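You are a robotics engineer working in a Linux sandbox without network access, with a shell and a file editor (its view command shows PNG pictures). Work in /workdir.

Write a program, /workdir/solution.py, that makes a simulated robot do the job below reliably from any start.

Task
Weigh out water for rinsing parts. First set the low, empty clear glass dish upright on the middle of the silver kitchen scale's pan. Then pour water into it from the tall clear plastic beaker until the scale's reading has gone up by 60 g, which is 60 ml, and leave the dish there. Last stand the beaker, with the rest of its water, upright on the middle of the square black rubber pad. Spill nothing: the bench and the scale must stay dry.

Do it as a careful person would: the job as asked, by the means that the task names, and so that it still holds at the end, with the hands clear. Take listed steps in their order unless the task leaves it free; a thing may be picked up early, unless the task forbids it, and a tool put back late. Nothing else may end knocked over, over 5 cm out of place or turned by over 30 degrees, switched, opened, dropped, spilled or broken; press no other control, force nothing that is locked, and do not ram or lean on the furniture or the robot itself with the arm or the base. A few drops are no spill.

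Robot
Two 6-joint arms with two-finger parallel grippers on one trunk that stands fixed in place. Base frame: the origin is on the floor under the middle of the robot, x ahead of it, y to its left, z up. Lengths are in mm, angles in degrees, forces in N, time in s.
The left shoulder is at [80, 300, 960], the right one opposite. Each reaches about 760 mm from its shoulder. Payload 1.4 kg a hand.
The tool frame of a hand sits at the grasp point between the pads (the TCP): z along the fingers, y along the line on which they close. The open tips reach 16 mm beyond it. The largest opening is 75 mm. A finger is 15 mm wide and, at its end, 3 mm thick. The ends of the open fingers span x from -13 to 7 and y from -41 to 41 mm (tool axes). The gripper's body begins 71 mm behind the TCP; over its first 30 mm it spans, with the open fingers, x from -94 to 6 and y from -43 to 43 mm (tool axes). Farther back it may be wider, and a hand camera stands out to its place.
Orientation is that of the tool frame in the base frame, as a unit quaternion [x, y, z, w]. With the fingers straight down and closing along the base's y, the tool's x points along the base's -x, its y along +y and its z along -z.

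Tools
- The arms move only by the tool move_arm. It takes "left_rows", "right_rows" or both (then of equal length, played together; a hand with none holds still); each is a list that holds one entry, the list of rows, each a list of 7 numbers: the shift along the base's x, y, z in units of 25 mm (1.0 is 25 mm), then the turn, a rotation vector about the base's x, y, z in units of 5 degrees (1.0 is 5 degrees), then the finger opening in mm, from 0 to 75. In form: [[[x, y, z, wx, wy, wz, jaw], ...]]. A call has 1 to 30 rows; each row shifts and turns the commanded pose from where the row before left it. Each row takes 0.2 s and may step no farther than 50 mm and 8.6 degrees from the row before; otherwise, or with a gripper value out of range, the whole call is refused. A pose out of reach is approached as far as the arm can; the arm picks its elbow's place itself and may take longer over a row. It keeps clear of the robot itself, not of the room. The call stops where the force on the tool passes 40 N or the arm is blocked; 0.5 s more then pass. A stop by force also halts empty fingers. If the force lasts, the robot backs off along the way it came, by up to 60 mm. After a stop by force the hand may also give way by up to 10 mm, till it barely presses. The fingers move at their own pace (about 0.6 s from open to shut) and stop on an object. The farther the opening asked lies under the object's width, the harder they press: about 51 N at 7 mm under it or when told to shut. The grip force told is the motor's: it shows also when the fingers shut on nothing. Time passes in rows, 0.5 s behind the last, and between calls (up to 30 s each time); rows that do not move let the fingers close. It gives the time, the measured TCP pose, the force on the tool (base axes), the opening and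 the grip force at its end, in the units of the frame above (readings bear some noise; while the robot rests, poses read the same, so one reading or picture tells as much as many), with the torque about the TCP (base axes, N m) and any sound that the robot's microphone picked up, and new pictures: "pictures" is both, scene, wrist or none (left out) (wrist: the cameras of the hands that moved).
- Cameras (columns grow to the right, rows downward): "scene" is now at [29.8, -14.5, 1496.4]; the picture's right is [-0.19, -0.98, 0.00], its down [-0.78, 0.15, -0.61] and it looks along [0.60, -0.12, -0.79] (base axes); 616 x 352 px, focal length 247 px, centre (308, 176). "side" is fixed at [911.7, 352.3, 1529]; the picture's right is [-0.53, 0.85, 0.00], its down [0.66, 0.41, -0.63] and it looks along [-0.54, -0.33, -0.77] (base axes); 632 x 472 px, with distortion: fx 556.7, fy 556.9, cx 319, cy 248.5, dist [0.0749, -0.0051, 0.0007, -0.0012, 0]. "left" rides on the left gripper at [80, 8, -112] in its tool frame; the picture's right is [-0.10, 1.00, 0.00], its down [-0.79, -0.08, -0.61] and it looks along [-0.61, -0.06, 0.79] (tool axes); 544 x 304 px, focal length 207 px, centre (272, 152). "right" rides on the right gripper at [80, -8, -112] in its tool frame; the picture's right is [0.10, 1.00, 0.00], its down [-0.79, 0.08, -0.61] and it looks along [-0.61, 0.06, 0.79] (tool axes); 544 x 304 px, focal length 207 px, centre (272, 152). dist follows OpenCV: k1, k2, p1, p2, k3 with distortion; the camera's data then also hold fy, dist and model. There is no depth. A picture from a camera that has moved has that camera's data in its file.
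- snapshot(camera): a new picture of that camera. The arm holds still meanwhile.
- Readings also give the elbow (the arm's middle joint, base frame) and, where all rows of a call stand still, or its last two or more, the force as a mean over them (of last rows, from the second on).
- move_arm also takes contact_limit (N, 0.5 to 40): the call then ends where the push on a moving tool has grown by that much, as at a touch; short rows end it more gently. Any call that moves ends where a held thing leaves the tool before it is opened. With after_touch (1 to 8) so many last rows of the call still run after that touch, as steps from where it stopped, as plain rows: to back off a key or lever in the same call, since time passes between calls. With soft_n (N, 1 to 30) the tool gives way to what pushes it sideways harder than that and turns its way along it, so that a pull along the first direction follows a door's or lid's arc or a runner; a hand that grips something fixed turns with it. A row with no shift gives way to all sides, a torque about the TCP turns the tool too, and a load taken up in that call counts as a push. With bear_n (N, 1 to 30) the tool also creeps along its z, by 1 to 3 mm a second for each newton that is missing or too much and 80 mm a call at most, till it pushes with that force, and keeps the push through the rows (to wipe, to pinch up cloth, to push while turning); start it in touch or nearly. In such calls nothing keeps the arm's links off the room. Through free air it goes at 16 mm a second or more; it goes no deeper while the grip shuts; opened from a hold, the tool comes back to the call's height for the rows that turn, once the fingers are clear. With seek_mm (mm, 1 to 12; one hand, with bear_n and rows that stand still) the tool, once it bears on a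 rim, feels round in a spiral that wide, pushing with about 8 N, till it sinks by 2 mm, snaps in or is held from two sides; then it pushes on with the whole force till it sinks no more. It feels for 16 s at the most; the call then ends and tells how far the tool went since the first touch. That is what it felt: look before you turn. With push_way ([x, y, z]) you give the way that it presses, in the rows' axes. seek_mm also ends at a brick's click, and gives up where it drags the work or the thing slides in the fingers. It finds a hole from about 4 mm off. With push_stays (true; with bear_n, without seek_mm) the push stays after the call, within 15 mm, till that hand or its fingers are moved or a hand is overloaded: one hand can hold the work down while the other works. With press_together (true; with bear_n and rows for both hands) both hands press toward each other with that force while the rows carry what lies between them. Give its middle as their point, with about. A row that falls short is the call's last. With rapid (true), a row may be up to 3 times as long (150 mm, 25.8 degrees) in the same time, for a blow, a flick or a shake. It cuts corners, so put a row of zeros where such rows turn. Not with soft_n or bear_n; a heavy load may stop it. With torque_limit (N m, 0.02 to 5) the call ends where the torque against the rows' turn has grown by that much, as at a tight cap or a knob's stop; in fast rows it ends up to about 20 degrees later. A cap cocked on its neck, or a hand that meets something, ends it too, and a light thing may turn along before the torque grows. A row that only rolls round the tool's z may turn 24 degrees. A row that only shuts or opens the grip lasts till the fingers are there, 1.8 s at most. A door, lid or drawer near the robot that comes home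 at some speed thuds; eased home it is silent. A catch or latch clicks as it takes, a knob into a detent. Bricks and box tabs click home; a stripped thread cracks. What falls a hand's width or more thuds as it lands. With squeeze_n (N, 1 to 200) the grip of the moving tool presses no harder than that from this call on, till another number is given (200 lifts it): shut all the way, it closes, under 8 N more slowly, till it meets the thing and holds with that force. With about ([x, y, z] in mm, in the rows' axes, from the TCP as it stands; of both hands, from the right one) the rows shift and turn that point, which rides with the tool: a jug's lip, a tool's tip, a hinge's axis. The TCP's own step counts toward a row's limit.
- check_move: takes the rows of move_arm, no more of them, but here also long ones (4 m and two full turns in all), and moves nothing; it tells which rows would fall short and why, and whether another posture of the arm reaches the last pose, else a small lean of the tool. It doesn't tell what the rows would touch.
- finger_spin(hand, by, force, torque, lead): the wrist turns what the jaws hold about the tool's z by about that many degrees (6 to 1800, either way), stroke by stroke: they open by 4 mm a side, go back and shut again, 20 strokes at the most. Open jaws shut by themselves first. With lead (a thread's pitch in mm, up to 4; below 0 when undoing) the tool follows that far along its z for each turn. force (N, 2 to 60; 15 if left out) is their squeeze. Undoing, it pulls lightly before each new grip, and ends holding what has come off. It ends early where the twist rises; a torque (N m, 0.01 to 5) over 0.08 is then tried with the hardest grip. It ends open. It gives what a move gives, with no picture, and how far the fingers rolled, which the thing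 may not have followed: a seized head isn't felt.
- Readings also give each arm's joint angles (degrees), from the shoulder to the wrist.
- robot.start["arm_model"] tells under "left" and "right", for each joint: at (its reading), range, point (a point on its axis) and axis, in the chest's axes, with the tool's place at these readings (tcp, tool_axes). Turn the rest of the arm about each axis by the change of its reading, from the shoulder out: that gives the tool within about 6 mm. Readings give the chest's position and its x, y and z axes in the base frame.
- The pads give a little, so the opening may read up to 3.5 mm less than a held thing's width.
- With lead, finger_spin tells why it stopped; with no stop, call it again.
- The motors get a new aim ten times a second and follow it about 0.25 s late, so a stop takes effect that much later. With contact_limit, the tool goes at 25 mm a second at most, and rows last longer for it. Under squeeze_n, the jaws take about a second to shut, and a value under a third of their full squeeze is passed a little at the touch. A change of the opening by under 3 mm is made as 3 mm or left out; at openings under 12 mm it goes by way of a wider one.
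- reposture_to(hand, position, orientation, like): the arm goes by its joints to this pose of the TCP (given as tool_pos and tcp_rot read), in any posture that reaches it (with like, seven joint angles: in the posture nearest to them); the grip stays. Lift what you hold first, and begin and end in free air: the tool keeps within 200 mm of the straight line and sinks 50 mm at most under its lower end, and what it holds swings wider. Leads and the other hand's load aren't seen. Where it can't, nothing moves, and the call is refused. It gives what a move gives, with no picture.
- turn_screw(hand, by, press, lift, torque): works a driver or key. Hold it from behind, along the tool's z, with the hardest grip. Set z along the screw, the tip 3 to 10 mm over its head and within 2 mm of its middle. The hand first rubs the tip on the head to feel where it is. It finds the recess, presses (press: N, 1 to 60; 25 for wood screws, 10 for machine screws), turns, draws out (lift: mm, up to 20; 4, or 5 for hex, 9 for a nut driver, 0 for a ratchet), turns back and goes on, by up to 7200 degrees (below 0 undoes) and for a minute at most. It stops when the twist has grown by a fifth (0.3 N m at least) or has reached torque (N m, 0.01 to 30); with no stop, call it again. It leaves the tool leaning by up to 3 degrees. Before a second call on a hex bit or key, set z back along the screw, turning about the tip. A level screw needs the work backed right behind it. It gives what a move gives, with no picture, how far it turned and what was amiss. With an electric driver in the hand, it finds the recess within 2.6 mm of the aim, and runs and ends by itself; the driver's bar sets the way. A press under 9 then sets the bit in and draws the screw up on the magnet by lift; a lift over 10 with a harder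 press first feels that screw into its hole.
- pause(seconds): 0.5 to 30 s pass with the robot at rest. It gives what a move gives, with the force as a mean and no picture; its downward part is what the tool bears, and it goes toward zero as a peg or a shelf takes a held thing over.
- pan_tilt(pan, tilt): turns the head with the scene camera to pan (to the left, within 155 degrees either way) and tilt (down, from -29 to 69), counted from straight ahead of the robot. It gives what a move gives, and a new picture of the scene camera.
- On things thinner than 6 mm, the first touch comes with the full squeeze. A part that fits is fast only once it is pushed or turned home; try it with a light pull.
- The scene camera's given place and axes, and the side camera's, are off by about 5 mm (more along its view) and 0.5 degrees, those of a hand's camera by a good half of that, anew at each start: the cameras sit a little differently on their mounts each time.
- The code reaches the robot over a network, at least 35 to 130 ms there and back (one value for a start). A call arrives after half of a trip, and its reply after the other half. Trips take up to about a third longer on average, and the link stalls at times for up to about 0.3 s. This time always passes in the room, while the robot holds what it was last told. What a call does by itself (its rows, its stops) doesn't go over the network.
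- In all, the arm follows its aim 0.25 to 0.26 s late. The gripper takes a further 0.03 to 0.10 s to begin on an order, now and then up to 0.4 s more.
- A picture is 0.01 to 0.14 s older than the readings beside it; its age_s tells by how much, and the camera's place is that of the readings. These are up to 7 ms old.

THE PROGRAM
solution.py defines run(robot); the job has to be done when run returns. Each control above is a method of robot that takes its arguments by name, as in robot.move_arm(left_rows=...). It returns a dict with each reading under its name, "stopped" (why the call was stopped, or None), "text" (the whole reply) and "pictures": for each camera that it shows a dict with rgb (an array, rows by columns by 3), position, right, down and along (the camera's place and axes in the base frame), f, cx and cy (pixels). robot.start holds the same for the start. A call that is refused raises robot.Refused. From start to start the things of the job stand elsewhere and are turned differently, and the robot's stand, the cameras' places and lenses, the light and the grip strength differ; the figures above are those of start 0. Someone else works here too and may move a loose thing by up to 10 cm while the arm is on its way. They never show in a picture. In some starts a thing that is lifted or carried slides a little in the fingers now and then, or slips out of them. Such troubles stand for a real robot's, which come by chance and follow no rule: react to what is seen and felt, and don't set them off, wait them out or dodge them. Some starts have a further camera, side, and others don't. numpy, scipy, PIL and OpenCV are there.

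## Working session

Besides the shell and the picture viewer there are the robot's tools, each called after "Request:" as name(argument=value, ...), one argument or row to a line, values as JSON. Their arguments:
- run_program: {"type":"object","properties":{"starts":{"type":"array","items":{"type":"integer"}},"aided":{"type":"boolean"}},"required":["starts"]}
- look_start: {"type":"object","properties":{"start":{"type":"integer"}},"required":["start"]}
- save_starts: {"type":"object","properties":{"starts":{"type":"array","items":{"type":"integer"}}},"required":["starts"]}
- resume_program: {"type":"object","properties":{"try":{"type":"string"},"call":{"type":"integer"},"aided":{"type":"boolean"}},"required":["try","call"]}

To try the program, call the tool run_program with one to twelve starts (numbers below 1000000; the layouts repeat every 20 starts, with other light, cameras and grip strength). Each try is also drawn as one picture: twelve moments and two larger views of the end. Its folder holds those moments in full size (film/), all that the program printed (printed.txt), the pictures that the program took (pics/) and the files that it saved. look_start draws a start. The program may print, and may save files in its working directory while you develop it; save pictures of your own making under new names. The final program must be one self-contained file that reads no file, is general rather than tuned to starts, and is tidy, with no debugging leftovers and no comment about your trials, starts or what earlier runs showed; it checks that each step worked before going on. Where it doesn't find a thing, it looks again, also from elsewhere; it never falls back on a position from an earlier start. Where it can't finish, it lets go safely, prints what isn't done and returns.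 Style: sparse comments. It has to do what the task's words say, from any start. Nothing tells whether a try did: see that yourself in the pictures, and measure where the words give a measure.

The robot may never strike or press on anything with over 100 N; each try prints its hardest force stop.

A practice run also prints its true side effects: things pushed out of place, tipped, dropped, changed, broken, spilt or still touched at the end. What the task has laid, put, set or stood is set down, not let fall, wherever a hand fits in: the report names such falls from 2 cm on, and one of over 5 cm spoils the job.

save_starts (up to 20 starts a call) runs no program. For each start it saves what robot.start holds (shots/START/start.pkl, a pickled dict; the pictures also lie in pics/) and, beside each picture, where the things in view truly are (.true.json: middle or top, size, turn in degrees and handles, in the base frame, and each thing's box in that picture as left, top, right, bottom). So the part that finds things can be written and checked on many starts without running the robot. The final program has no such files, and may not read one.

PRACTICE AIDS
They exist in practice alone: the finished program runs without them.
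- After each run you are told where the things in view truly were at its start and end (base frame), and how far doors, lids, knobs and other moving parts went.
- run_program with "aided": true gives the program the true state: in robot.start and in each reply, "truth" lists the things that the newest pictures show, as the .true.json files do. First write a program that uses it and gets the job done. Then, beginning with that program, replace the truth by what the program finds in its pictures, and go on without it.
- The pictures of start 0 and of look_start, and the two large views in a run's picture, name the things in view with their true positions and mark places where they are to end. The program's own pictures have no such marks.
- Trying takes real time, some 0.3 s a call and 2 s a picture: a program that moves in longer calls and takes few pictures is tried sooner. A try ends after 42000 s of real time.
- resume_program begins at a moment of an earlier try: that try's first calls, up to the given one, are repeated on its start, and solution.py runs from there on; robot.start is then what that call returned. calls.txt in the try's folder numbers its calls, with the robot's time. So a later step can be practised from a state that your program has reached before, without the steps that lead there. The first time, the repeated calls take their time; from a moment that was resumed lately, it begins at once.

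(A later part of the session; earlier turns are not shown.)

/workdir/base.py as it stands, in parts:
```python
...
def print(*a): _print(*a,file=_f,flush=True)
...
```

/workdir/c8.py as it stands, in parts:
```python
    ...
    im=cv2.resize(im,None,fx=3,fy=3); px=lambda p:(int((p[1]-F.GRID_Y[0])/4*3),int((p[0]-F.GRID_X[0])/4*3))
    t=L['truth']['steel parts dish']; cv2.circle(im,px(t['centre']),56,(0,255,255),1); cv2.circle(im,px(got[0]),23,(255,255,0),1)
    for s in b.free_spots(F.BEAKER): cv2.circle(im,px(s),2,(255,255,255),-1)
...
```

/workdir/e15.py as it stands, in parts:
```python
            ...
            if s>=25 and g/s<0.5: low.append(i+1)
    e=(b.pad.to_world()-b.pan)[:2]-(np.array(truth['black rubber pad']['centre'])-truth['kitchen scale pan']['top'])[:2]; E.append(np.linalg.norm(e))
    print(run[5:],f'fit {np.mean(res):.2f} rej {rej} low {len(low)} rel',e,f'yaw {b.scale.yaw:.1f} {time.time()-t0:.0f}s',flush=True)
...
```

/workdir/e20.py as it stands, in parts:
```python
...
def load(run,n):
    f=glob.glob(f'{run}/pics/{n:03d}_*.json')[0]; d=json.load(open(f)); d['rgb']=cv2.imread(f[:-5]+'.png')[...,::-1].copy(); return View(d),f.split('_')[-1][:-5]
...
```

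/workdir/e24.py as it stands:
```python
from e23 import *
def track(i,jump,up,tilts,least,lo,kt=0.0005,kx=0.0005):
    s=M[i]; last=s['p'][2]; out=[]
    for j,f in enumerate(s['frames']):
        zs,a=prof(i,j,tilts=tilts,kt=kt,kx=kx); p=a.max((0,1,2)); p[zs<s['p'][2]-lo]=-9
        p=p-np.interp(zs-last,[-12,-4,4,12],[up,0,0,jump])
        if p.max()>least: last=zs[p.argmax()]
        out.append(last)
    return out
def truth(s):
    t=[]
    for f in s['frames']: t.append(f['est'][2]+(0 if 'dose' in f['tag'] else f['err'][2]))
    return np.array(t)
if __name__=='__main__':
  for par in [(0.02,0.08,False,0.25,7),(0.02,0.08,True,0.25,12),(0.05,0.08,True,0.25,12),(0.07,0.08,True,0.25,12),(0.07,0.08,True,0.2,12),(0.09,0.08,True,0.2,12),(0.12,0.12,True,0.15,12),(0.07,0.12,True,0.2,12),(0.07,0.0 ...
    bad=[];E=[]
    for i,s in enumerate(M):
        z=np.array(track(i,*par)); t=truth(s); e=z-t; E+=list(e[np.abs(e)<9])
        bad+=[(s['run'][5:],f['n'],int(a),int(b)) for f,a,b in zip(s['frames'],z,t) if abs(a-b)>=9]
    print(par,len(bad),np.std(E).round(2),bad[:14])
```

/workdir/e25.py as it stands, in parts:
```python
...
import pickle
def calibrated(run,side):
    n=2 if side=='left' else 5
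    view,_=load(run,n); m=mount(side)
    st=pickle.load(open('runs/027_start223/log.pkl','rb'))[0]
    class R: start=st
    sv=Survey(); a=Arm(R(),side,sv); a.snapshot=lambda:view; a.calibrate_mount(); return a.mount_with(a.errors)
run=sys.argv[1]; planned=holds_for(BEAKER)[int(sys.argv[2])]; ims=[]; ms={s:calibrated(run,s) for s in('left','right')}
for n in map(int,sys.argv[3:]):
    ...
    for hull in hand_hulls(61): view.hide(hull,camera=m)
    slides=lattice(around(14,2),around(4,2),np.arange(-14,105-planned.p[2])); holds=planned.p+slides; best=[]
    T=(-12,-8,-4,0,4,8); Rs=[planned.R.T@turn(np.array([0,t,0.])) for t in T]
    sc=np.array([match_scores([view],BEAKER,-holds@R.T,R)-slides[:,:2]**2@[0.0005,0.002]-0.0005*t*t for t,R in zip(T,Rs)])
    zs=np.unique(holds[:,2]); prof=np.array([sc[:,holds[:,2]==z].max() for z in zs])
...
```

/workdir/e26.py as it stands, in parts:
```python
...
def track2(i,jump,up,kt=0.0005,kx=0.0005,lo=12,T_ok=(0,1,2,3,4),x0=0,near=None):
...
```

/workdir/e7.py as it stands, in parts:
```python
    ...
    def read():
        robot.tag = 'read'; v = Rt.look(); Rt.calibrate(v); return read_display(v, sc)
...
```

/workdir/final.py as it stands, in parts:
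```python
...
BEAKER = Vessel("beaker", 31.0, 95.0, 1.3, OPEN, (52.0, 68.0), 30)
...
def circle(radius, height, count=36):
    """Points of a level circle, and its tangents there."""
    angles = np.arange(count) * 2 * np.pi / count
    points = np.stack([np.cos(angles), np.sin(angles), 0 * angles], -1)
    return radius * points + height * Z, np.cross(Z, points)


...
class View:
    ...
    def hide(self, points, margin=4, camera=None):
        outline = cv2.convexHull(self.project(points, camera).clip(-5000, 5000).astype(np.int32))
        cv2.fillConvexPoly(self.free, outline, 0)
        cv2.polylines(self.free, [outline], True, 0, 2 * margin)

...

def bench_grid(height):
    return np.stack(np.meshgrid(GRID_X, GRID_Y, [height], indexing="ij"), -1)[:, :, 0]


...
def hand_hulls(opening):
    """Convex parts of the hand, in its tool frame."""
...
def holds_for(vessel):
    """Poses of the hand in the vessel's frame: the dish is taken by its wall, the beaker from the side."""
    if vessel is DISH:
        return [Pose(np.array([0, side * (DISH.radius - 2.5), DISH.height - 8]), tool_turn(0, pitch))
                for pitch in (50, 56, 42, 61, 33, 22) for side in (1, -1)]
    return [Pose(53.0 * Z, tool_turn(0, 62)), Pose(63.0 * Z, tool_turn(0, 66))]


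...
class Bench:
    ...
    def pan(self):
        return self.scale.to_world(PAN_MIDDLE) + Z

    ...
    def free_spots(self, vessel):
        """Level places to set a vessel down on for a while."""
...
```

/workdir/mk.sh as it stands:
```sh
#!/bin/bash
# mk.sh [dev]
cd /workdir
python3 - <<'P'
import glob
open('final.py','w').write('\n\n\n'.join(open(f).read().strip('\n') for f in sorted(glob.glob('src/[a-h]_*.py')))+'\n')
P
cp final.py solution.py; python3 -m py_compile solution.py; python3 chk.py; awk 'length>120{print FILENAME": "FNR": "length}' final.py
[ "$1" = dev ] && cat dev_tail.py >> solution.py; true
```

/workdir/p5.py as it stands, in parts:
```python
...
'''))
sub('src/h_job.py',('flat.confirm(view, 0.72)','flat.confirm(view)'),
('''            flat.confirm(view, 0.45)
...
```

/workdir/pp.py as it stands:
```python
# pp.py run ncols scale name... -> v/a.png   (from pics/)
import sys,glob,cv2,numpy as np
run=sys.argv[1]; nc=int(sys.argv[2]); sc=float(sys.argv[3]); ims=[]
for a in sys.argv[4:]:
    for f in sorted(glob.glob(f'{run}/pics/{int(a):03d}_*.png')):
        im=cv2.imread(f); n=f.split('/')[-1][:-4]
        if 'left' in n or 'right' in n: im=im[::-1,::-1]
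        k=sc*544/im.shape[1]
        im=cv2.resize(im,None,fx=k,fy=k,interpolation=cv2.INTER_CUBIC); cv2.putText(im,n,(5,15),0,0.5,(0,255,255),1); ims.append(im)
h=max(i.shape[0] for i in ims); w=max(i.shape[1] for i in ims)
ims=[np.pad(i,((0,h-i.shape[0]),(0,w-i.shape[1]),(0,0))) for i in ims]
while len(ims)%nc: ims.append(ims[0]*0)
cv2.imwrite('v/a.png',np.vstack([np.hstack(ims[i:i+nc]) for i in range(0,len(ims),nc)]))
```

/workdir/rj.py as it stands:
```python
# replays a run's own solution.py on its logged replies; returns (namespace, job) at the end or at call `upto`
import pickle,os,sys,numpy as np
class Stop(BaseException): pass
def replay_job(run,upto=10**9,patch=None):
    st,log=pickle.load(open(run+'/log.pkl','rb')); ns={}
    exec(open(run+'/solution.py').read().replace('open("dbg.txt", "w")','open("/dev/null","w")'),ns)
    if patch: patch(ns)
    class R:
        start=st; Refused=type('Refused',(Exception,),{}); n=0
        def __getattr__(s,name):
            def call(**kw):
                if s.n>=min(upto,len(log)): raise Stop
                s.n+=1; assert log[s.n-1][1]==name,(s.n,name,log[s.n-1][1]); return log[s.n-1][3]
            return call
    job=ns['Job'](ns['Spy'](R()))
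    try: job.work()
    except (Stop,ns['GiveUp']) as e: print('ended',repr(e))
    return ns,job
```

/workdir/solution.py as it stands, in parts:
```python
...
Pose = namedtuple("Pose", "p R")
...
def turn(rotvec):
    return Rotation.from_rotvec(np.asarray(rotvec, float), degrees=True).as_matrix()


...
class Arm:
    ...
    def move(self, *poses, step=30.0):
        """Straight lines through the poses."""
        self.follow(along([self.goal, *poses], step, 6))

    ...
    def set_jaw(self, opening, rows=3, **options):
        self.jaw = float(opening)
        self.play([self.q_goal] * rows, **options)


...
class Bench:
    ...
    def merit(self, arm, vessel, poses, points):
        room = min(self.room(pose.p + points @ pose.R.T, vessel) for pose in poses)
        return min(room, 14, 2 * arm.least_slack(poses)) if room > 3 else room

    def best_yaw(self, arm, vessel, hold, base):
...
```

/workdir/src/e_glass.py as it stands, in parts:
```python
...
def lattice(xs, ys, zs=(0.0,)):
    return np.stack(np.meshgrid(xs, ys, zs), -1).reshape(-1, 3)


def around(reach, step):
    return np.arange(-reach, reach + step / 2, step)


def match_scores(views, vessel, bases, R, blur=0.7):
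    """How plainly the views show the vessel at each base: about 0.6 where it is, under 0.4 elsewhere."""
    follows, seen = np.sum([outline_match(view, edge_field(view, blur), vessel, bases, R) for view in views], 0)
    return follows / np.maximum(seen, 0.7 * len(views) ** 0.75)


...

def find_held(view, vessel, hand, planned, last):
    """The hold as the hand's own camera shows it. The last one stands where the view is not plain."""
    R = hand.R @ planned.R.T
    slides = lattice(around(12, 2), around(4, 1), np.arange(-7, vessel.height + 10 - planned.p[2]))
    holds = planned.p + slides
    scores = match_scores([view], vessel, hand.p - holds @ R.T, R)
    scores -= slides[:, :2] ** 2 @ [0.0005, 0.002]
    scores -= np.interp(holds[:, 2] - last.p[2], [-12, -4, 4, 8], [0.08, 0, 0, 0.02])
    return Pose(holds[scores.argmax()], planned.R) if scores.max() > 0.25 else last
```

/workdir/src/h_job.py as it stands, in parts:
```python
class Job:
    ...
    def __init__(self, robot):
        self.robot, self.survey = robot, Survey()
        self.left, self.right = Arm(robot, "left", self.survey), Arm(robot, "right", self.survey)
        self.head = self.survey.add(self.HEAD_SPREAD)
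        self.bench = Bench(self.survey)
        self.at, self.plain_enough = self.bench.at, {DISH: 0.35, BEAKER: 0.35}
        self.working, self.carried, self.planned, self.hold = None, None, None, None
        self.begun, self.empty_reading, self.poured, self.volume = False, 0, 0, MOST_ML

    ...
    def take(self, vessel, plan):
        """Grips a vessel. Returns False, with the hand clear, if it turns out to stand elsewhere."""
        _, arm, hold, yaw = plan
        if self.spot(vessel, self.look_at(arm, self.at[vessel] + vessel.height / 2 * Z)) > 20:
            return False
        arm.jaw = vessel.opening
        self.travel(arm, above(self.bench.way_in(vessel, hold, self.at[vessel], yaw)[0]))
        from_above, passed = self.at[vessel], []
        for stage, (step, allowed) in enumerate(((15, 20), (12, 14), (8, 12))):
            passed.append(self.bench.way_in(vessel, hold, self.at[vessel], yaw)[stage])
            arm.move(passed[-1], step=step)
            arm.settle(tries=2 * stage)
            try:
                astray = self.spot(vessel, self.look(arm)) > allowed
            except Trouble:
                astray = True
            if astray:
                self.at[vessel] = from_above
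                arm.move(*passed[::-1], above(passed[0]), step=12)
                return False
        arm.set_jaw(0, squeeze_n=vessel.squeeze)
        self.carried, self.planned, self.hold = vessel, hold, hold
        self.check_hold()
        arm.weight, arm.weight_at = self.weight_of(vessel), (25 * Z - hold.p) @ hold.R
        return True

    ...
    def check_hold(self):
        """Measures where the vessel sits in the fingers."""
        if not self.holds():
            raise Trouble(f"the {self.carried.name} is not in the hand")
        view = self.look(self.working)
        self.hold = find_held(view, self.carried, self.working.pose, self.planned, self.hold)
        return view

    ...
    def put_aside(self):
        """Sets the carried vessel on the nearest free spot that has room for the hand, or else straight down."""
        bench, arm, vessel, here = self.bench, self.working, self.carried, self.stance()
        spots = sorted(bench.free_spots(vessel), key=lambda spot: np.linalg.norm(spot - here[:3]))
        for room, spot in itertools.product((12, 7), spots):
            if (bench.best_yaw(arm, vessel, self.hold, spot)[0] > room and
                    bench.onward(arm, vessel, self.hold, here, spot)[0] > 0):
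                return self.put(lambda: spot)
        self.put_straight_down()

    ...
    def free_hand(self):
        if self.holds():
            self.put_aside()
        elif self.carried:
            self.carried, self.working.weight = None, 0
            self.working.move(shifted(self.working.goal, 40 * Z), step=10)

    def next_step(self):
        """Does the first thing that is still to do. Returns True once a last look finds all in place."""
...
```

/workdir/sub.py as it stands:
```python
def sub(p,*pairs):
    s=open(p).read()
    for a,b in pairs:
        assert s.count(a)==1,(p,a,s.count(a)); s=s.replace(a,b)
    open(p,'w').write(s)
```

View /workdir/v/a.png

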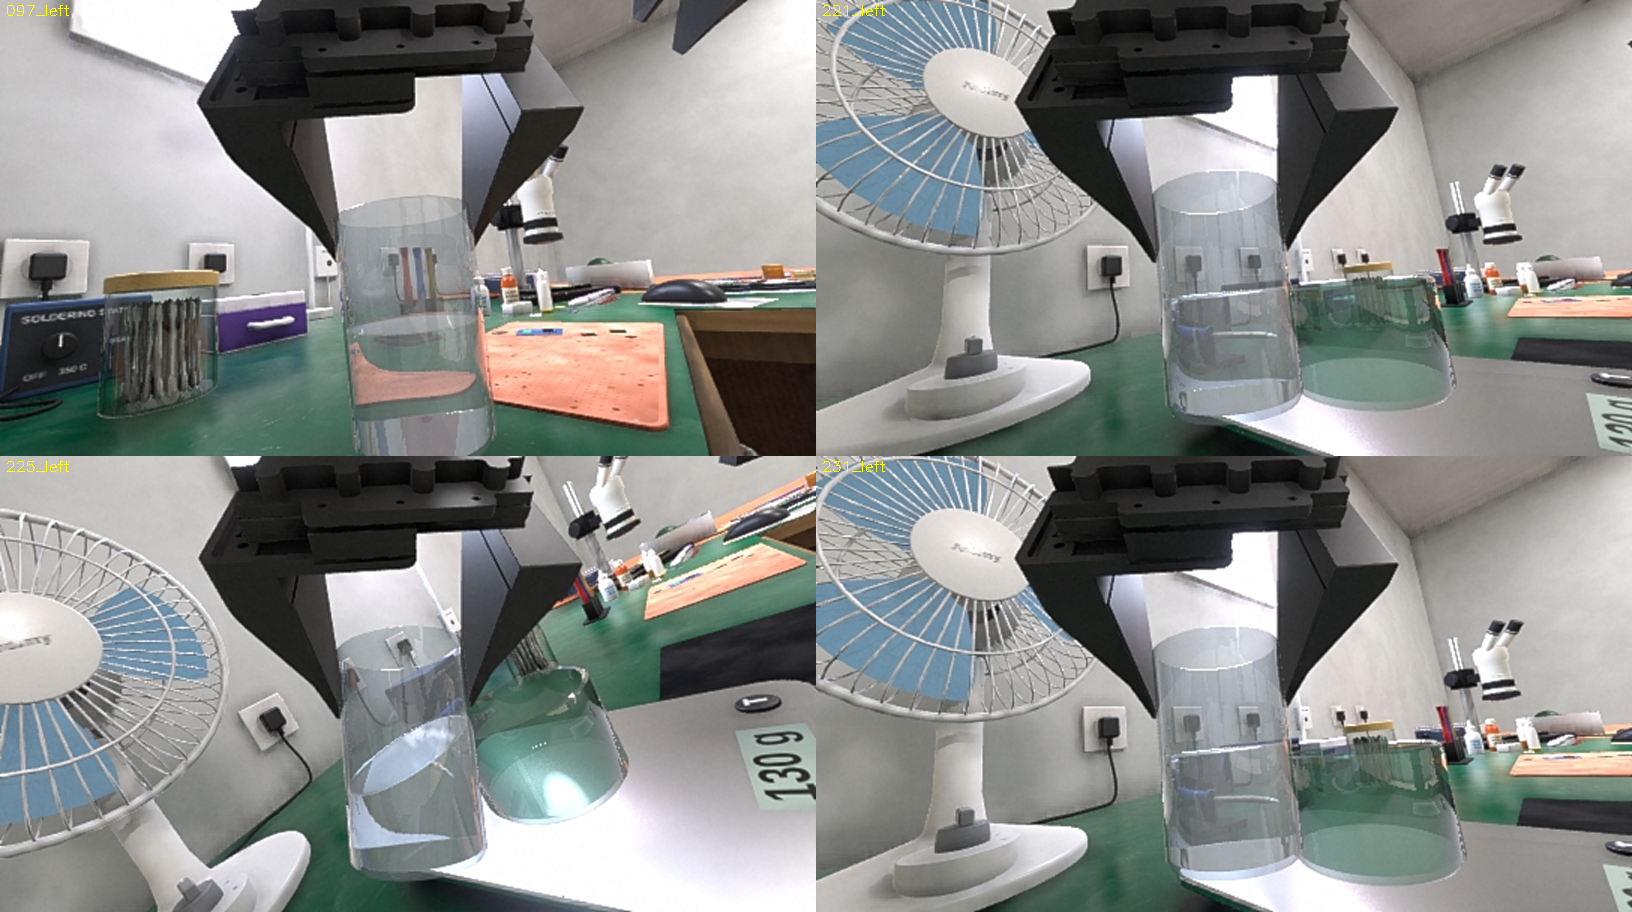

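```bash
cd /workdir && cat > e27.py <<'P'
from e26 import *
import collections
R=collections.OrderedDict()
for i,s in enumerate(M):
    if s['vessel']!='beaker': continue
    o=track2(i,0.08,0.12); t=truth(s); slid=t.max()-t[0]>12
    R.setdefault(s['run'][5:8]+'_'+s['run'][-3:],[]).append((s['side'][0],s['pitch'],int(o[0,1]),int(o[0,0]),s['frames'][0]['w'],slid,len(t),np.median(o[:3,1])))
X=[(q[7],q[5]) for v in R.values() for q in v]; X=np.array(X)
for lo,hi in((-20,-7),(-7,-3),(-3,3),(3,20)): m=(X[:,0]>=lo)&(X[:,0]<hi); print(lo,hi,m.sum(),X[m,1].sum())
for k,v in R.items():
    if any(q[5] for q in v): print(k,' | '.join(f"{q[0]} x{q[2]} z{q[3]} w{q[4]} n{q[6]}{' SLID' if q[5] else ''}" for q in v))
P
python3 e27.py; grep -h "squeeze\|BEAKER = " runs/021_start137/solution.py runs/022_start124/solution.py runs/023_start139/solution.py | head
```

```text
-20 -7 34 2.0
-7 -3 85 10.0
-3 3 28 10.0
3 20 1 0.0
020_120 l x-4 z54 w60.8 n12 SLID | l x-6 z54 w60.8 n6 | l x-4 z55 w60.8 n6 | l x-6 z53 w60.8 n7 SLID
021_137 l x-12 z44 w60.8 n3 SLID | l x-6 z52 w62.1 n5 SLID | l x-8 z54 w61.2 n7 SLID | l x-6 z52 w60.7 n6 SLID | l x-4 z53 w60.8 n6 SLID | l x-8 z54 w60.7 n20 | l x-4 z54 w60.7 n4
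022_124 l x-6 z54 w61.9 n5 | l x-4 z54 w60.9 n5 SLID | l x-6 z55 w59.8 n5 | l x0 z55 w60.9 n5 | l x-8 z53 w60.5 n5 | l x-4 z53 w59.8 n5 | l x-4 z54 w61.2 n5 | l x0 z53 w60.5 n5 SLID | l x-4 z52 w59.8 n5 | l x-8 z55 w60.9 n5 | l x-6 z54 w60.5 n5 SLID | l x-6 z53 w59.8 n5 | l x0 z53 w60.9 n5 | l x-8 z53 w60.5 n5 | l x-10 z52 w60.2 n5 | l x-4 z53 w60.9 n5 | l x0 z53 w60.5 n5 | l x-6 z53 w60.2 n5 SLID | l x0 z53 w60.9 n5 | l x-4 z53 w60.9 n5 | l x-6 z53 w60.2 n5 | l x-6 z53 w60.9 n5 | l x-4 z54 w60.5 n5 | l x-2 z54 w60.2 n5
022_131 l x-2 z53 w61.9 n5 | l x-4 z53 w60.9 n5 SLID | l x-6 z53 w60.5 n5 SLID | l x-4 z53 w60.9 n5 | l x-2 z53 w60.5 n5 | l x-2 z53 w60.1 n5 SLID | l x-4 z53 w61.5 n5 | l x-2 z53 w60.5 n5 | l x-4 z52 w60.1 n5 | l x-4 z53 w61.3 n5 | l x-4 z53 w60.5 n5 | l x-4 z51 w59.8 n5 | l x-4 z52 w61.3 n5 | l x-4 z53 w60.7 n5 | l x-2 z54 w59.6 n5 | l x-8 z53 w61.7 n5 | l x-4 z51 w60.7 n5 | l x-2 z53 w59.6 n5 | l x-4 z52 w61.9 n5 | l x-4 z51 w60.5 n1 | l x-4 z52 w60.5 n5 | l x-8 z53 w60.7 n5 | l x-6 z54 w60.5 n5 | l x-4 z53 w60.3 n5 SLID
023_133 r x-4 z52 w62.1 n3 SLID | r x-4 z55 w60.8 n5 SLID | l x-4 z51 w62.1 n21
023_139 l x-6 z48 w61.9 n5 SLID | l x-6 z52 w61.4 n4 SLID | l x-4 z54 w61.4 n8 SLID | l x-2 z53 w60.7 n20
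026_220 l x-4 z51 w60.8 n22 SLID
027_222 r x-4 z56 w61.9 n6 SLID | l x-4 z52 w61.9 n21 | l x-4 z54 w60.7 n4
Vessel = namedtuple("Vessel", "name radius height weight opening grip_range squeeze")
BEAKER = Vessel("beaker", 31.0, 95.0, 1.3, OPEN, (52.0, 68.0), 30)
        arm.set_jaw(0, squeeze_n=vessel.squeeze)
Vessel = namedtuple("Vessel", "name radius height weight opening grip_range squeeze")
BEAKER = Vessel("beaker", 31.0, 95.0, 1.3, OPEN, (52.0, 68.0), 30)
        arm.set_jaw(0, squeeze_n=vessel.squeeze)
Vessel = namedtuple("Vessel", "name radius height weight opening grip_range squeeze")
BEAKER = Vessel("beaker", 31.0, 95.0, 1.3, OPEN, (52.0, 68.0), 30)
        arm.set_jaw(0, squeeze_n=vessel.squeeze)
```

```bash
cd /workdir && python3 pp.py runs/028_start302 3 0.95 145 150 158 161 166 172 174 177 279 && cp v/a.png v/b.png && cat > e28.py <<'P'
import sys,cv2,numpy as np,pickle
from rj import *
ims=[]
for run in sys.argv[1:]:
    st,log=pickle.load(open(run+'/log.pkl','rb'))
    n=next(i for i,l in enumerate(log) if 'take' in l[0])
    ns,job=replay_job(run,n); b=job.bench
    im=np.clip(b.clutter_gap*4,0,255).astype(np.uint8); im=cv2.cvtColor(im,cv2.COLOR_GRAY2BGR); im=cv2.resize(im,None,fx=3,fy=3,interpolation=0)
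    g=ns['bench_grid'](760); tr=job.robot.truth; sh=b.pan[:2]-np.array(tr['kitchen scale pan']['top'][:2])
    def px(p): return (int((p[1]-g[0,0,1])/(g[0,1,1]-g[0,0,1])*3+1.5),int((p[0]-g[0,0,0])/(g[1,0,0]-g[0,0,0])*3+1.5))
    for k,t in tr.items():
        if 'steel parts' in k or 'fan' in k or 'jar' in k or 'iron' in k:
            c=np.array(t.get('centre',t.get('top')))[:2]+sh; print(k,t.get('centre'),t.get('size'))
            if 'size' in t: cv2.circle(im,px(c),int(max(t['size'][:2])/2/ns['CELL']*3),(0,0,255),1)
    for s in b.free_spots(ns['BEAKER']): cv2.circle(im,px(s),2,(0,160,0),-1)
    ims.append(im[::-1,::-1])
cv2.imwrite('v/a.png',np.vstack(ims))
P
python3 e28.py runs/027_start222 runs/026_start229
```

```text
ended Stop()
steel parts dish [590.0, 320.0, 781.0] [150.0, 146.0, 42.0]
blue soldering iron [805.0, -2.0, 794.0] [20.0, 190.0, 20.0]
black iron rest [805.0, -35.0, 781.0] [54.0, 120.0, 42.0]
soldering iron lead [831.0, -150.0, 770.0] None
ended Stop()
steel parts dish [590.0, 370.0, 781.0] [150.0, 146.0, 42.0]
blue soldering iron [805.0, 48.0, 794.0] [20.0, 190.0, 20.0]
black iron rest [805.0, 15.0, 781.0] [54.0, 120.0, 42.0]
soldering iron lead [831.0, -100.0, 770.0] None
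```

View /workdir/v/b.png

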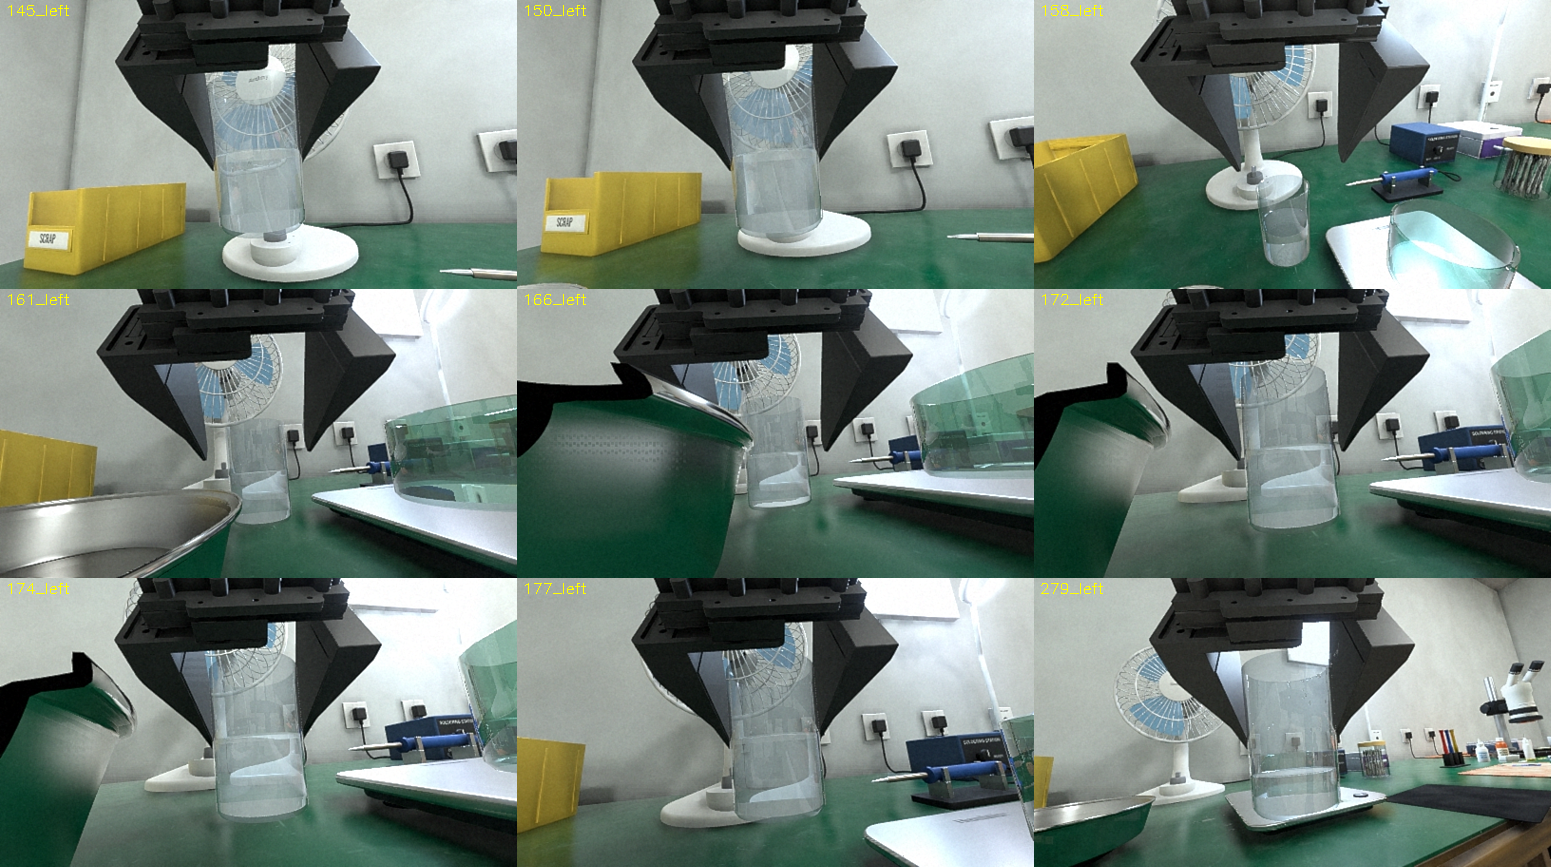

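View /workdir/v/a.png

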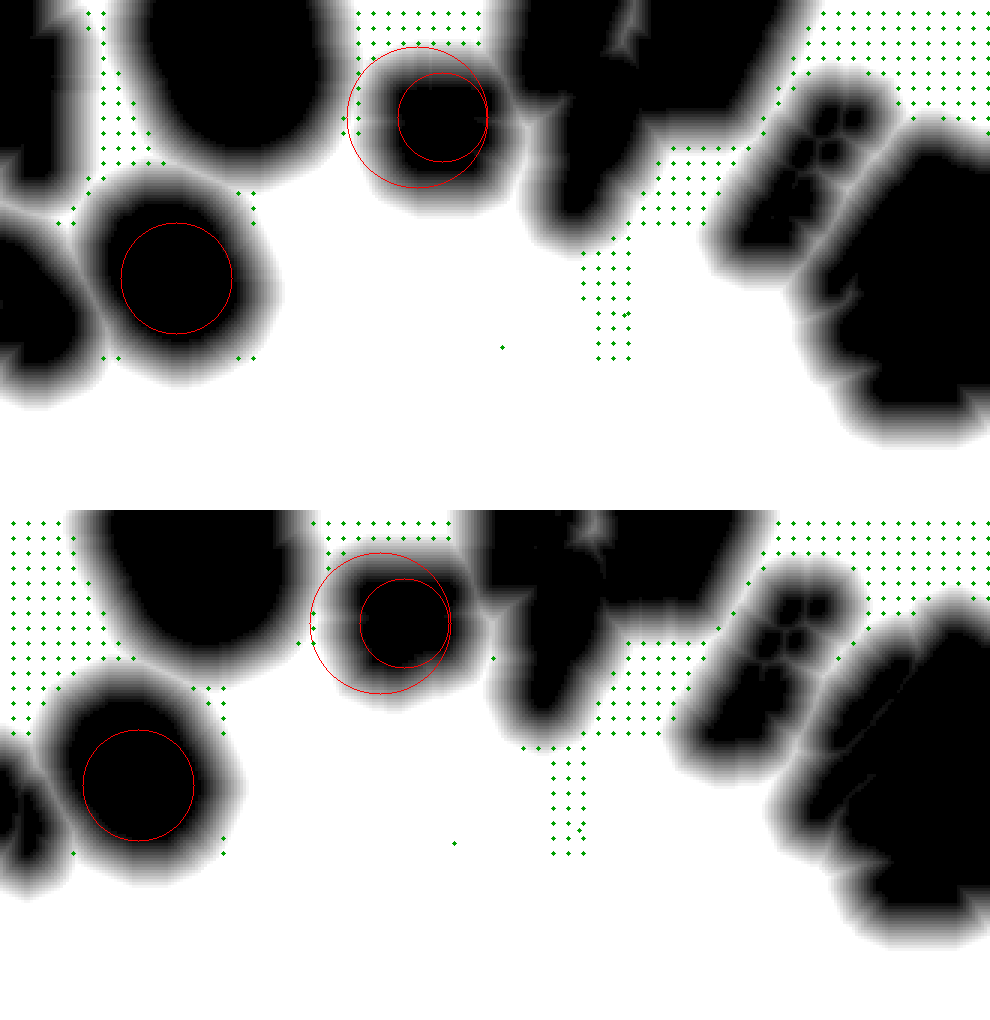

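```bash
cd /workdir && python3 - <<'P'
from sub import sub
s=open('src/e_glass.py').read()
i=s.index('def find_held')
s=s[:i]+'''class Grip:
    """Where a vessel sits in the fingers. The views add up, as a single one may take the water's top for the rim."""
    LEANS = np.array([-8.0, -4.0, 0.0, 4.0])
    # A new place has to match by this much better before a slide is believed.
    SLIDE_COST = 0.08

    def __init__(self, vessel, planned):
        self.vessel, self.planned = vessel, planned
        slides = lattice(around(14, 2), around(3, 1.5), np.arange(-12, vessel.height + 10 - planned.p[2]))
        self.places = planned.p + slides
        self.oddness = slides[:, :2] ** 2 @ [0.0005, 0.002] + 0.0005 * self.LEANS[:, None] ** 2
        self.merit = -self.oddness - 0.01 * np.maximum(np.abs(slides[:, 2]) - 4, 0)

    def follow(self, view, hand):
        """The hold, with one more view of the hand's own camera taken in."""
        turns = [hand.R @ self.planned.R.T @ turn(np.array([0, lean, 0])) for lean in self.LEANS]
        self.merit = np.maximum(self.merit - self.merit.max(), -self.oddness - self.SLIDE_COST)
        self.merit += [match_scores([view], self.vessel, hand.p - self.places @ R.T, R) for R in turns]
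        return Pose(self.places[self.merit.max(0).argmax()], self.planned.R)
'''
open('src/e_glass.py','w').write(s)
sub('src/h_job.py',
("self.working, self.carried, self.planned, self.hold = None, None, None, None","self.working, self.carried, self.grip, self.hold = None, None, None, None"),
("self.carried, self.planned, self.hold = vessel, hold, hold","self.carried, self.grip, self.hold = vessel, Grip(vessel, hold), hold"),
("self.hold = find_held(view, self.carried, self.working.pose, self.planned, self.hold)","self.hold = self.grip.follow(view, self.working.pose)"),
('"""Sets the carried vessel on the nearest free spot that has room for the hand, or else straight down."""','"""Sets the carried vessel on the nearest free spot with room to take it again, or else straight down."""'),
("if (bench.best_yaw(arm, vessel, self.hold, spot)[0] > room and","if (bench.best_yaw(arm, vessel, self.grip.planned, spot)[0] > room and"),
("""            self.carried, self.working.weight = None, 0
            self.working.move(""","""            self.carried, self.working.weight = None, 0
            # Fingers that shut behind a slipping vessel may have caught its rim.
            self.working.set_jaw(16)
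            self.working.move("""))
P
./mk.sh dev; grep -n "find_held\|self.planned" solution.py; python3 e25.py runs/028_start301 0 79 81 85 88 91 93 95 98 100 105 123 135 148 161 174 197
```

```text
undefined set() attrs set()
unused [] []
702:        self.vessel, self.planned = vessel, planned
710:        turns = [hand.R @ self.planned.R.T @ turn(np.array([0, lean, 0])) for lean in self.LEANS]
713:        return Pose(self.places[self.merit.max(0).argmax()], self.planned.R)
79 [ 4.  4. 51.] -4 [(51, 0.44), (44, 0.35), (96, 0.32)]
81 [ 4.  0. 50.] -4 [(50, 0.37), (44, 0.35), (95, 0.32)]
85 [ 8.  0. 50.] 0 [(50, 0.34), (97, 0.2), (65, 0.09)]
88 [ 6.  0. 50.] -4 [(50, 0.34), (96, 0.22), (87, 0.13)]
91 [ 6.  0. 50.] -4 [(50, 0.46), (44, 0.3), (91, 0.23)]
93 [ 6.  0. 50.] -4 [(50, 0.36), (98, 0.3), (65, 0.19)]
95 [ 6.  0. 50.] -4 [(50, 0.39), (99, 0.24), (65, 0.22)]
98 [ 6.  0. 50.] -4 [(50, 0.44), (94, 0.28), (70, 0.24)]
100 [10.  0. 50.] -4 [(50, 0.43), (44, 0.32), (98, 0.31)]
105 [ 6.  2. 51.] -8 [(51, 0.35), (78, 0.15), (68, 0.14)]
123 [10.  0. 53.] -4 [(53, 0.35), (44, 0.21), (69, 0.16)]
135 [10.  0. 52.] -8 [(52, 0.31), (72, 0.07), (80, 0.06)]
148 [ 8.  0. 54.] -4 [(54, 0.27), (69, 0.1), (86, 0.07)]
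161 [14.  0. 51.] -4 [(51, 0.31), (70, 0.11), (79, 0.08)]
174 [14.  0. 51.] -4 [(51, 0.35), (61, 0.26), (68, 0.12)]
197 [12.  0. 51.] -4 [(51, 0.34), (58, 0.29), (45, 0.29)]
```

```bash
cd /workdir && cat > e29.py <<'P'
from e20 import *
import pickle,time
src=open('e25.py').read(); exec(src[src.index('def calibrated'):src.index('run=sys.argv')])
for run,seqs in (('runs/028_start302',[[119,121,124,126,128,130,133,136,138,142,145,150],[174,177,180,185,202,215,227,239,252,274,277,279,281,284,287,290]]),('runs/028_start301',[[81,85,88,91,93,95,98,100,105,123,135,148,161,174,197,199,201,203,206,208,212],[235,238,240,242]]),('runs/028_start309',[[118,121,124],[161,164,168,170],[204,206,209,211,213,215,217,221,225,231,233,235]])):
    m=calibrated(run,'left')
    for seq in seqs:
        g=Grip(BEAKER,holds_for(BEAKER)[0]); out=[]; t=time.time()
        for n in seq:
            view,_=load(run,n); view.camera=m
            for hull in hand_hulls(61): view.hide(hull,camera=m)
            p=g.follow(view,Pose(np.zeros(3),np.eye(3))).p; out.append(f'{n}:{p[0]:.0f},{p[2]:.0f}')
        print(run[-3:],' '.join(out),round((time.time()-t)/len(seq),2))
P
python3 e29.py
```

```text
302 119:-4,46 121:-10,47 124:-10,47 126:-10,47 128:-6,46 130:-4,50 133:-6,50 136:-6,50 138:-6,50 142:-6,50 145:-6,50 150:-4,61 0.31
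302 174:-2,53 177:-2,53 180:-2,54 185:-6,55 202:-6,55 215:0,55 227:0,55 239:0,55 252:0,55 274:0,54 277:-8,54 279:-8,54 281:-8,54 284:-8,54 287:-8,54 290:-8,54 0.32
301 81:4,50 85:8,50 88:10,50 91:6,50 93:6,50 95:6,50 98:6,50 100:10,50 105:10,50 123:10,50 135:14,51 148:14,51 161:14,51 174:14,51 197:14,51 199:14,51 201:14,51 203:14,51 206:14,51 208:14,51 212:14,51 0.32
301 235:-4,52 238:-2,73 240:-2,73 242:-6,104 0.32
309 118:-6,54 121:-8,90 124:8,96 0.34
309 161:-8,51 164:-8,51 168:-14,90 170:-14,90 0.33
309 204:-8,52 206:-8,76 209:-10,74 211:-10,74 213:-10,74 215:-10,74 217:-10,74 221:-10,74 225:-10,74 231:-10,74 233:-4,79 235:-10,79 0.35
```

```bash
cd /workdir && python3 - <<'P'
from e26 import *
for par in [dict(jump=j,up=j,T_ok=(0,1,2,3)) for j in (0.08,0.1,0.12,0.14,0.17)]:
    bad=[];E=[]
    for i,s in enumerate(M):
        o=track2(i,**par); z=o[:,0]; t=truth(s); e=z-t; E+=list(e[np.abs(e)<9])
        bad+=[(s['run'][5:8]+s['run'][-3:],f['n'],int(a),int(b)) for f,a,b in zip(s['frames'],z,t) if abs(a-b)>=9]
    print(par,len(bad),np.mean(E).round(2),np.std(E).round(2),bad[:12])
P
sed -i 's/lattice(around(14,2),around(4,2)/lattice(around(24,2),around(4,2)/; s/\[0.0005,0.002\]/[0.0001,0.002]/' e25.py; python3 e25.py runs/028_start301 0 81 100 174 197 206 208 212 235
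```

```text
{'jump': 0.08, 'up': 0.08, 'T_ok': (0, 1, 2, 3)} 2 0.39 2.04 [('022131', 133, 62, 79), ('023133', 72, 41, 138)]
{'jump': 0.1, 'up': 0.1, 'T_ok': (0, 1, 2, 3)} 2 0.41 2.05 [('022131', 133, 62, 79), ('023133', 72, 41, 138)]
{'jump': 0.12, 'up': 0.12, 'T_ok': (0, 1, 2, 3)} 2 0.42 2.05 [('022131', 133, 62, 79), ('023133', 72, 99, 138)]
{'jump': 0.14, 'up': 0.14, 'T_ok': (0, 1, 2, 3)} 2 0.41 2.06 [('022131', 133, 62, 79), ('023133', 72, 99, 138)]
{'jump': 0.17, 'up': 0.17, 'T_ok': (0, 1, 2, 3)} 2 0.41 2.06 [('022131', 133, 62, 79), ('023133', 72, 99, 138)]
81 [ 8.  0. 50.] 0 [(50, 0.4), (44, 0.37), (95, 0.32)]
100 [10.  0. 50.] -4 [(50, 0.47), (96, 0.32)]
174 [14.  0. 51.] -4 [(51, 0.43), (61, 0.29), (73, 0.14)]
197 [16.  0. 51.] 0 [(51, 0.44), (61, 0.31), (74, 0.14)]
206 [16.  0. 51.] 0 [(51, 0.4), (61, 0.24), (75, 0.16)]
208 [14.  0. 51.] -4 [(51, 0.37), (73, 0.11), (97, 0.11)]
212 [16.  0. 52.] -4 [(52, 0.41), (95, 0.12), (84, 0.09)]
235 [-4.  0. 52.] 0 [(52, 0.48), (71, 0.23), (97, 0.12)]
```

View /workdir/v/a.png

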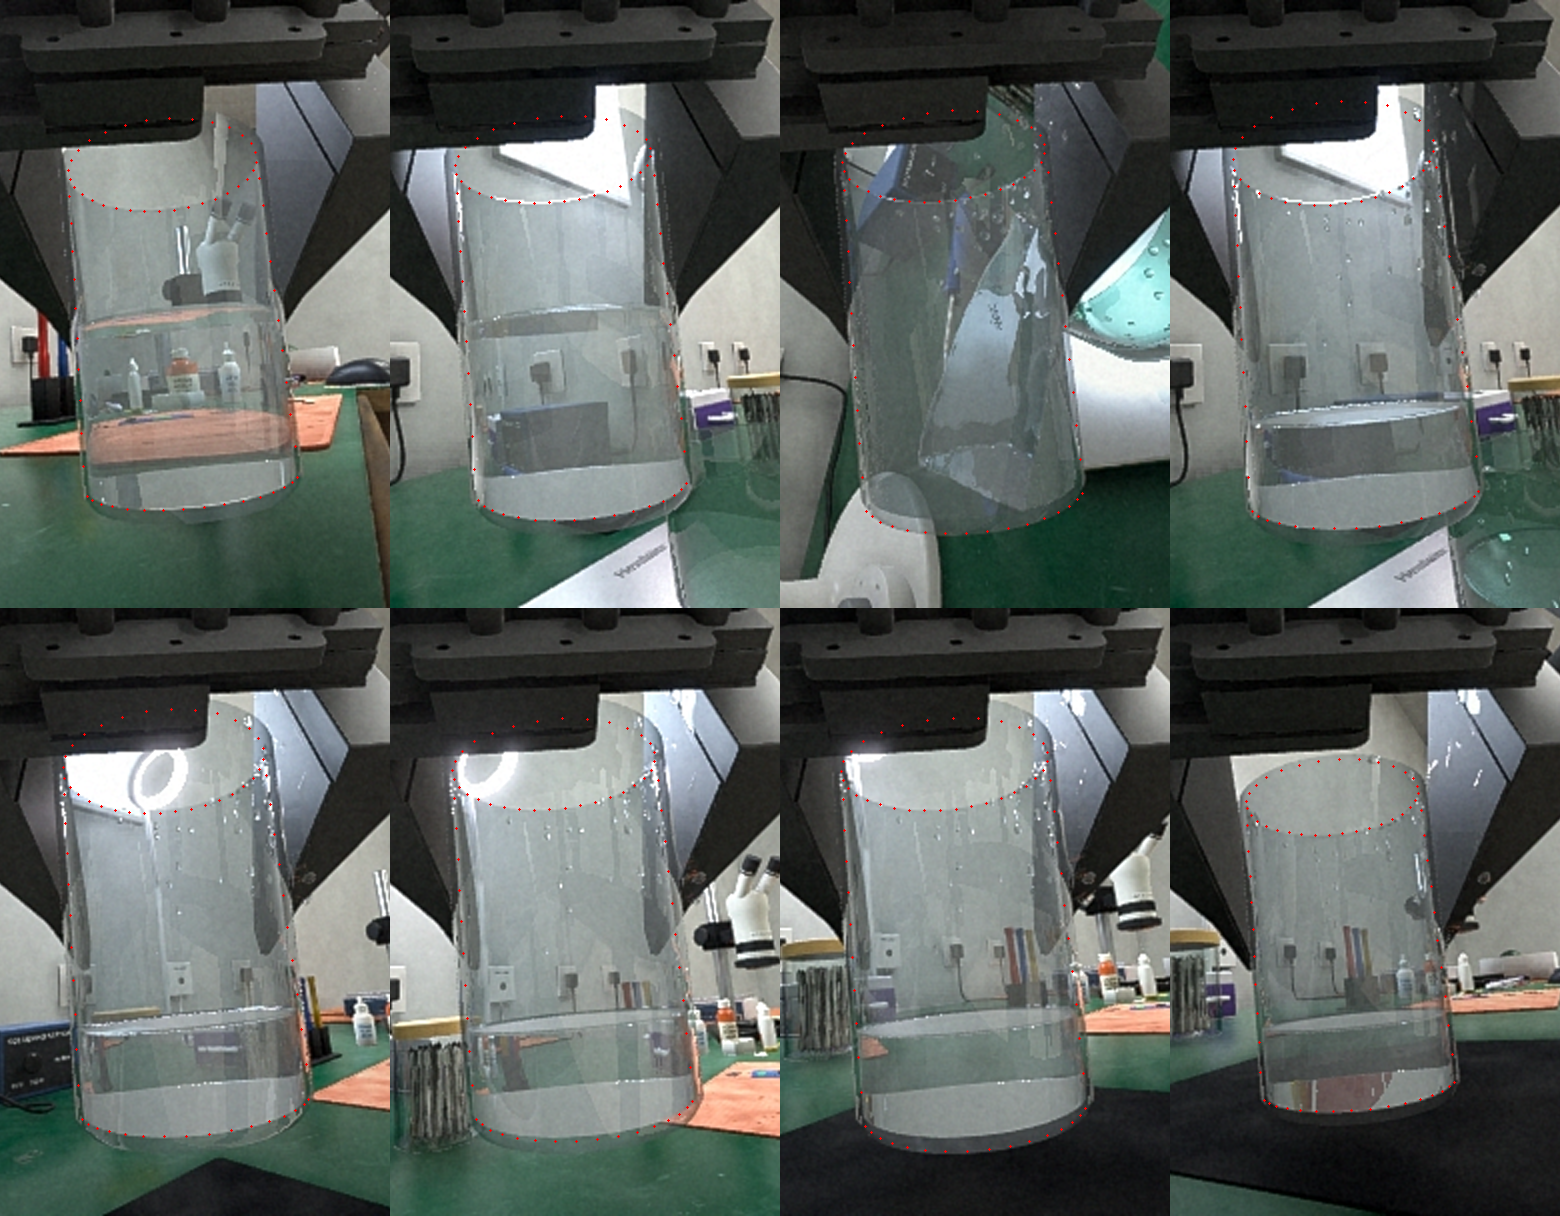

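```bash
cd /workdir && python3 - <<'P'
from sub import sub
sub('src/e_glass.py',("SLIDE_COST = 0.08","SLIDE_COST = 0.12"),
("""        slides = lattice(around(14, 2), around(3, 1.5), np.arange(-12, vessel.height + 10 - planned.p[2]))
""","""        slides = lattice(np.arange(-16, 23, 2), around(3, 1.5), np.arange(-12, vessel.height + 10 - planned.p[2]))
"""),("slides[:, :2] ** 2 @ [0.0005, 0.002]","slides[:, :2] ** 2 @ [0.0003, 0.002]"))
from e26 import *
for par in [dict(jump=0.12,up=0.12,T_ok=(0,1,2,3),kx=0.0003)]:
    bad=[];E=[]
    for i,s in enumerate(M):
        o=track2(i,**par); z=o[:,0]; t=truth(s); e=z-t; E+=list(e[np.abs(e)<9])
        bad+=[(s['run'][5:8]+s['run'][-3:],f['n'],int(a),int(b)) for f,a,b in zip(s['frames'],z,t) if abs(a-b)>=9]
    print(par,len(bad),np.mean(E).round(2),np.std(E).round(2),bad[:12])
P
./mk.sh dev; python3 e29.py; rm held.pkl
```

```text
{'jump': 0.12, 'up': 0.12, 'T_ok': (0, 1, 2, 3), 'kx': 0.0003} 2 0.43 2.06 [('022131', 133, 62, 79), ('023133', 72, 99, 138)]
undefined set() attrs set()
unused [] []
302 119:-4,46 121:-10,47 124:-10,47 126:-10,47 128:-10,47 130:-4,50 133:-6,50 136:-6,50 138:-6,50 142:-6,50 145:-6,50 150:-6,61 0.39
302 174:-4,54 177:-2,53 180:-4,54 185:-6,55 202:-6,55 215:0,55 227:0,55 239:0,55 252:0,55 274:0,54 277:-8,54 279:-8,54 281:-8,54 284:-8,54 287:-8,54 290:-8,54 0.42
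301 81:8,50 85:8,50 88:10,50 91:6,50 93:6,50 95:6,50 98:6,50 100:10,50 105:10,50 123:14,50 135:14,51 148:14,51 161:14,51 174:14,51 197:14,51 199:14,51 201:14,51 203:14,51 206:14,51 208:14,51 212:14,51 0.38
301 235:-4,52 238:-2,73 240:-2,73 242:-12,104 0.38
309 118:-6,54 121:-10,89 124:8,96 0.37
309 161:-8,51 164:-8,51 168:-14,90 170:-14,90 0.4
309 204:-10,52 206:-8,76 209:-10,74 211:-10,74 213:-10,74 215:-10,74 217:-10,74 221:-10,74 225:-10,74 231:-10,74 233:-4,79 235:-10,79 0.36
```

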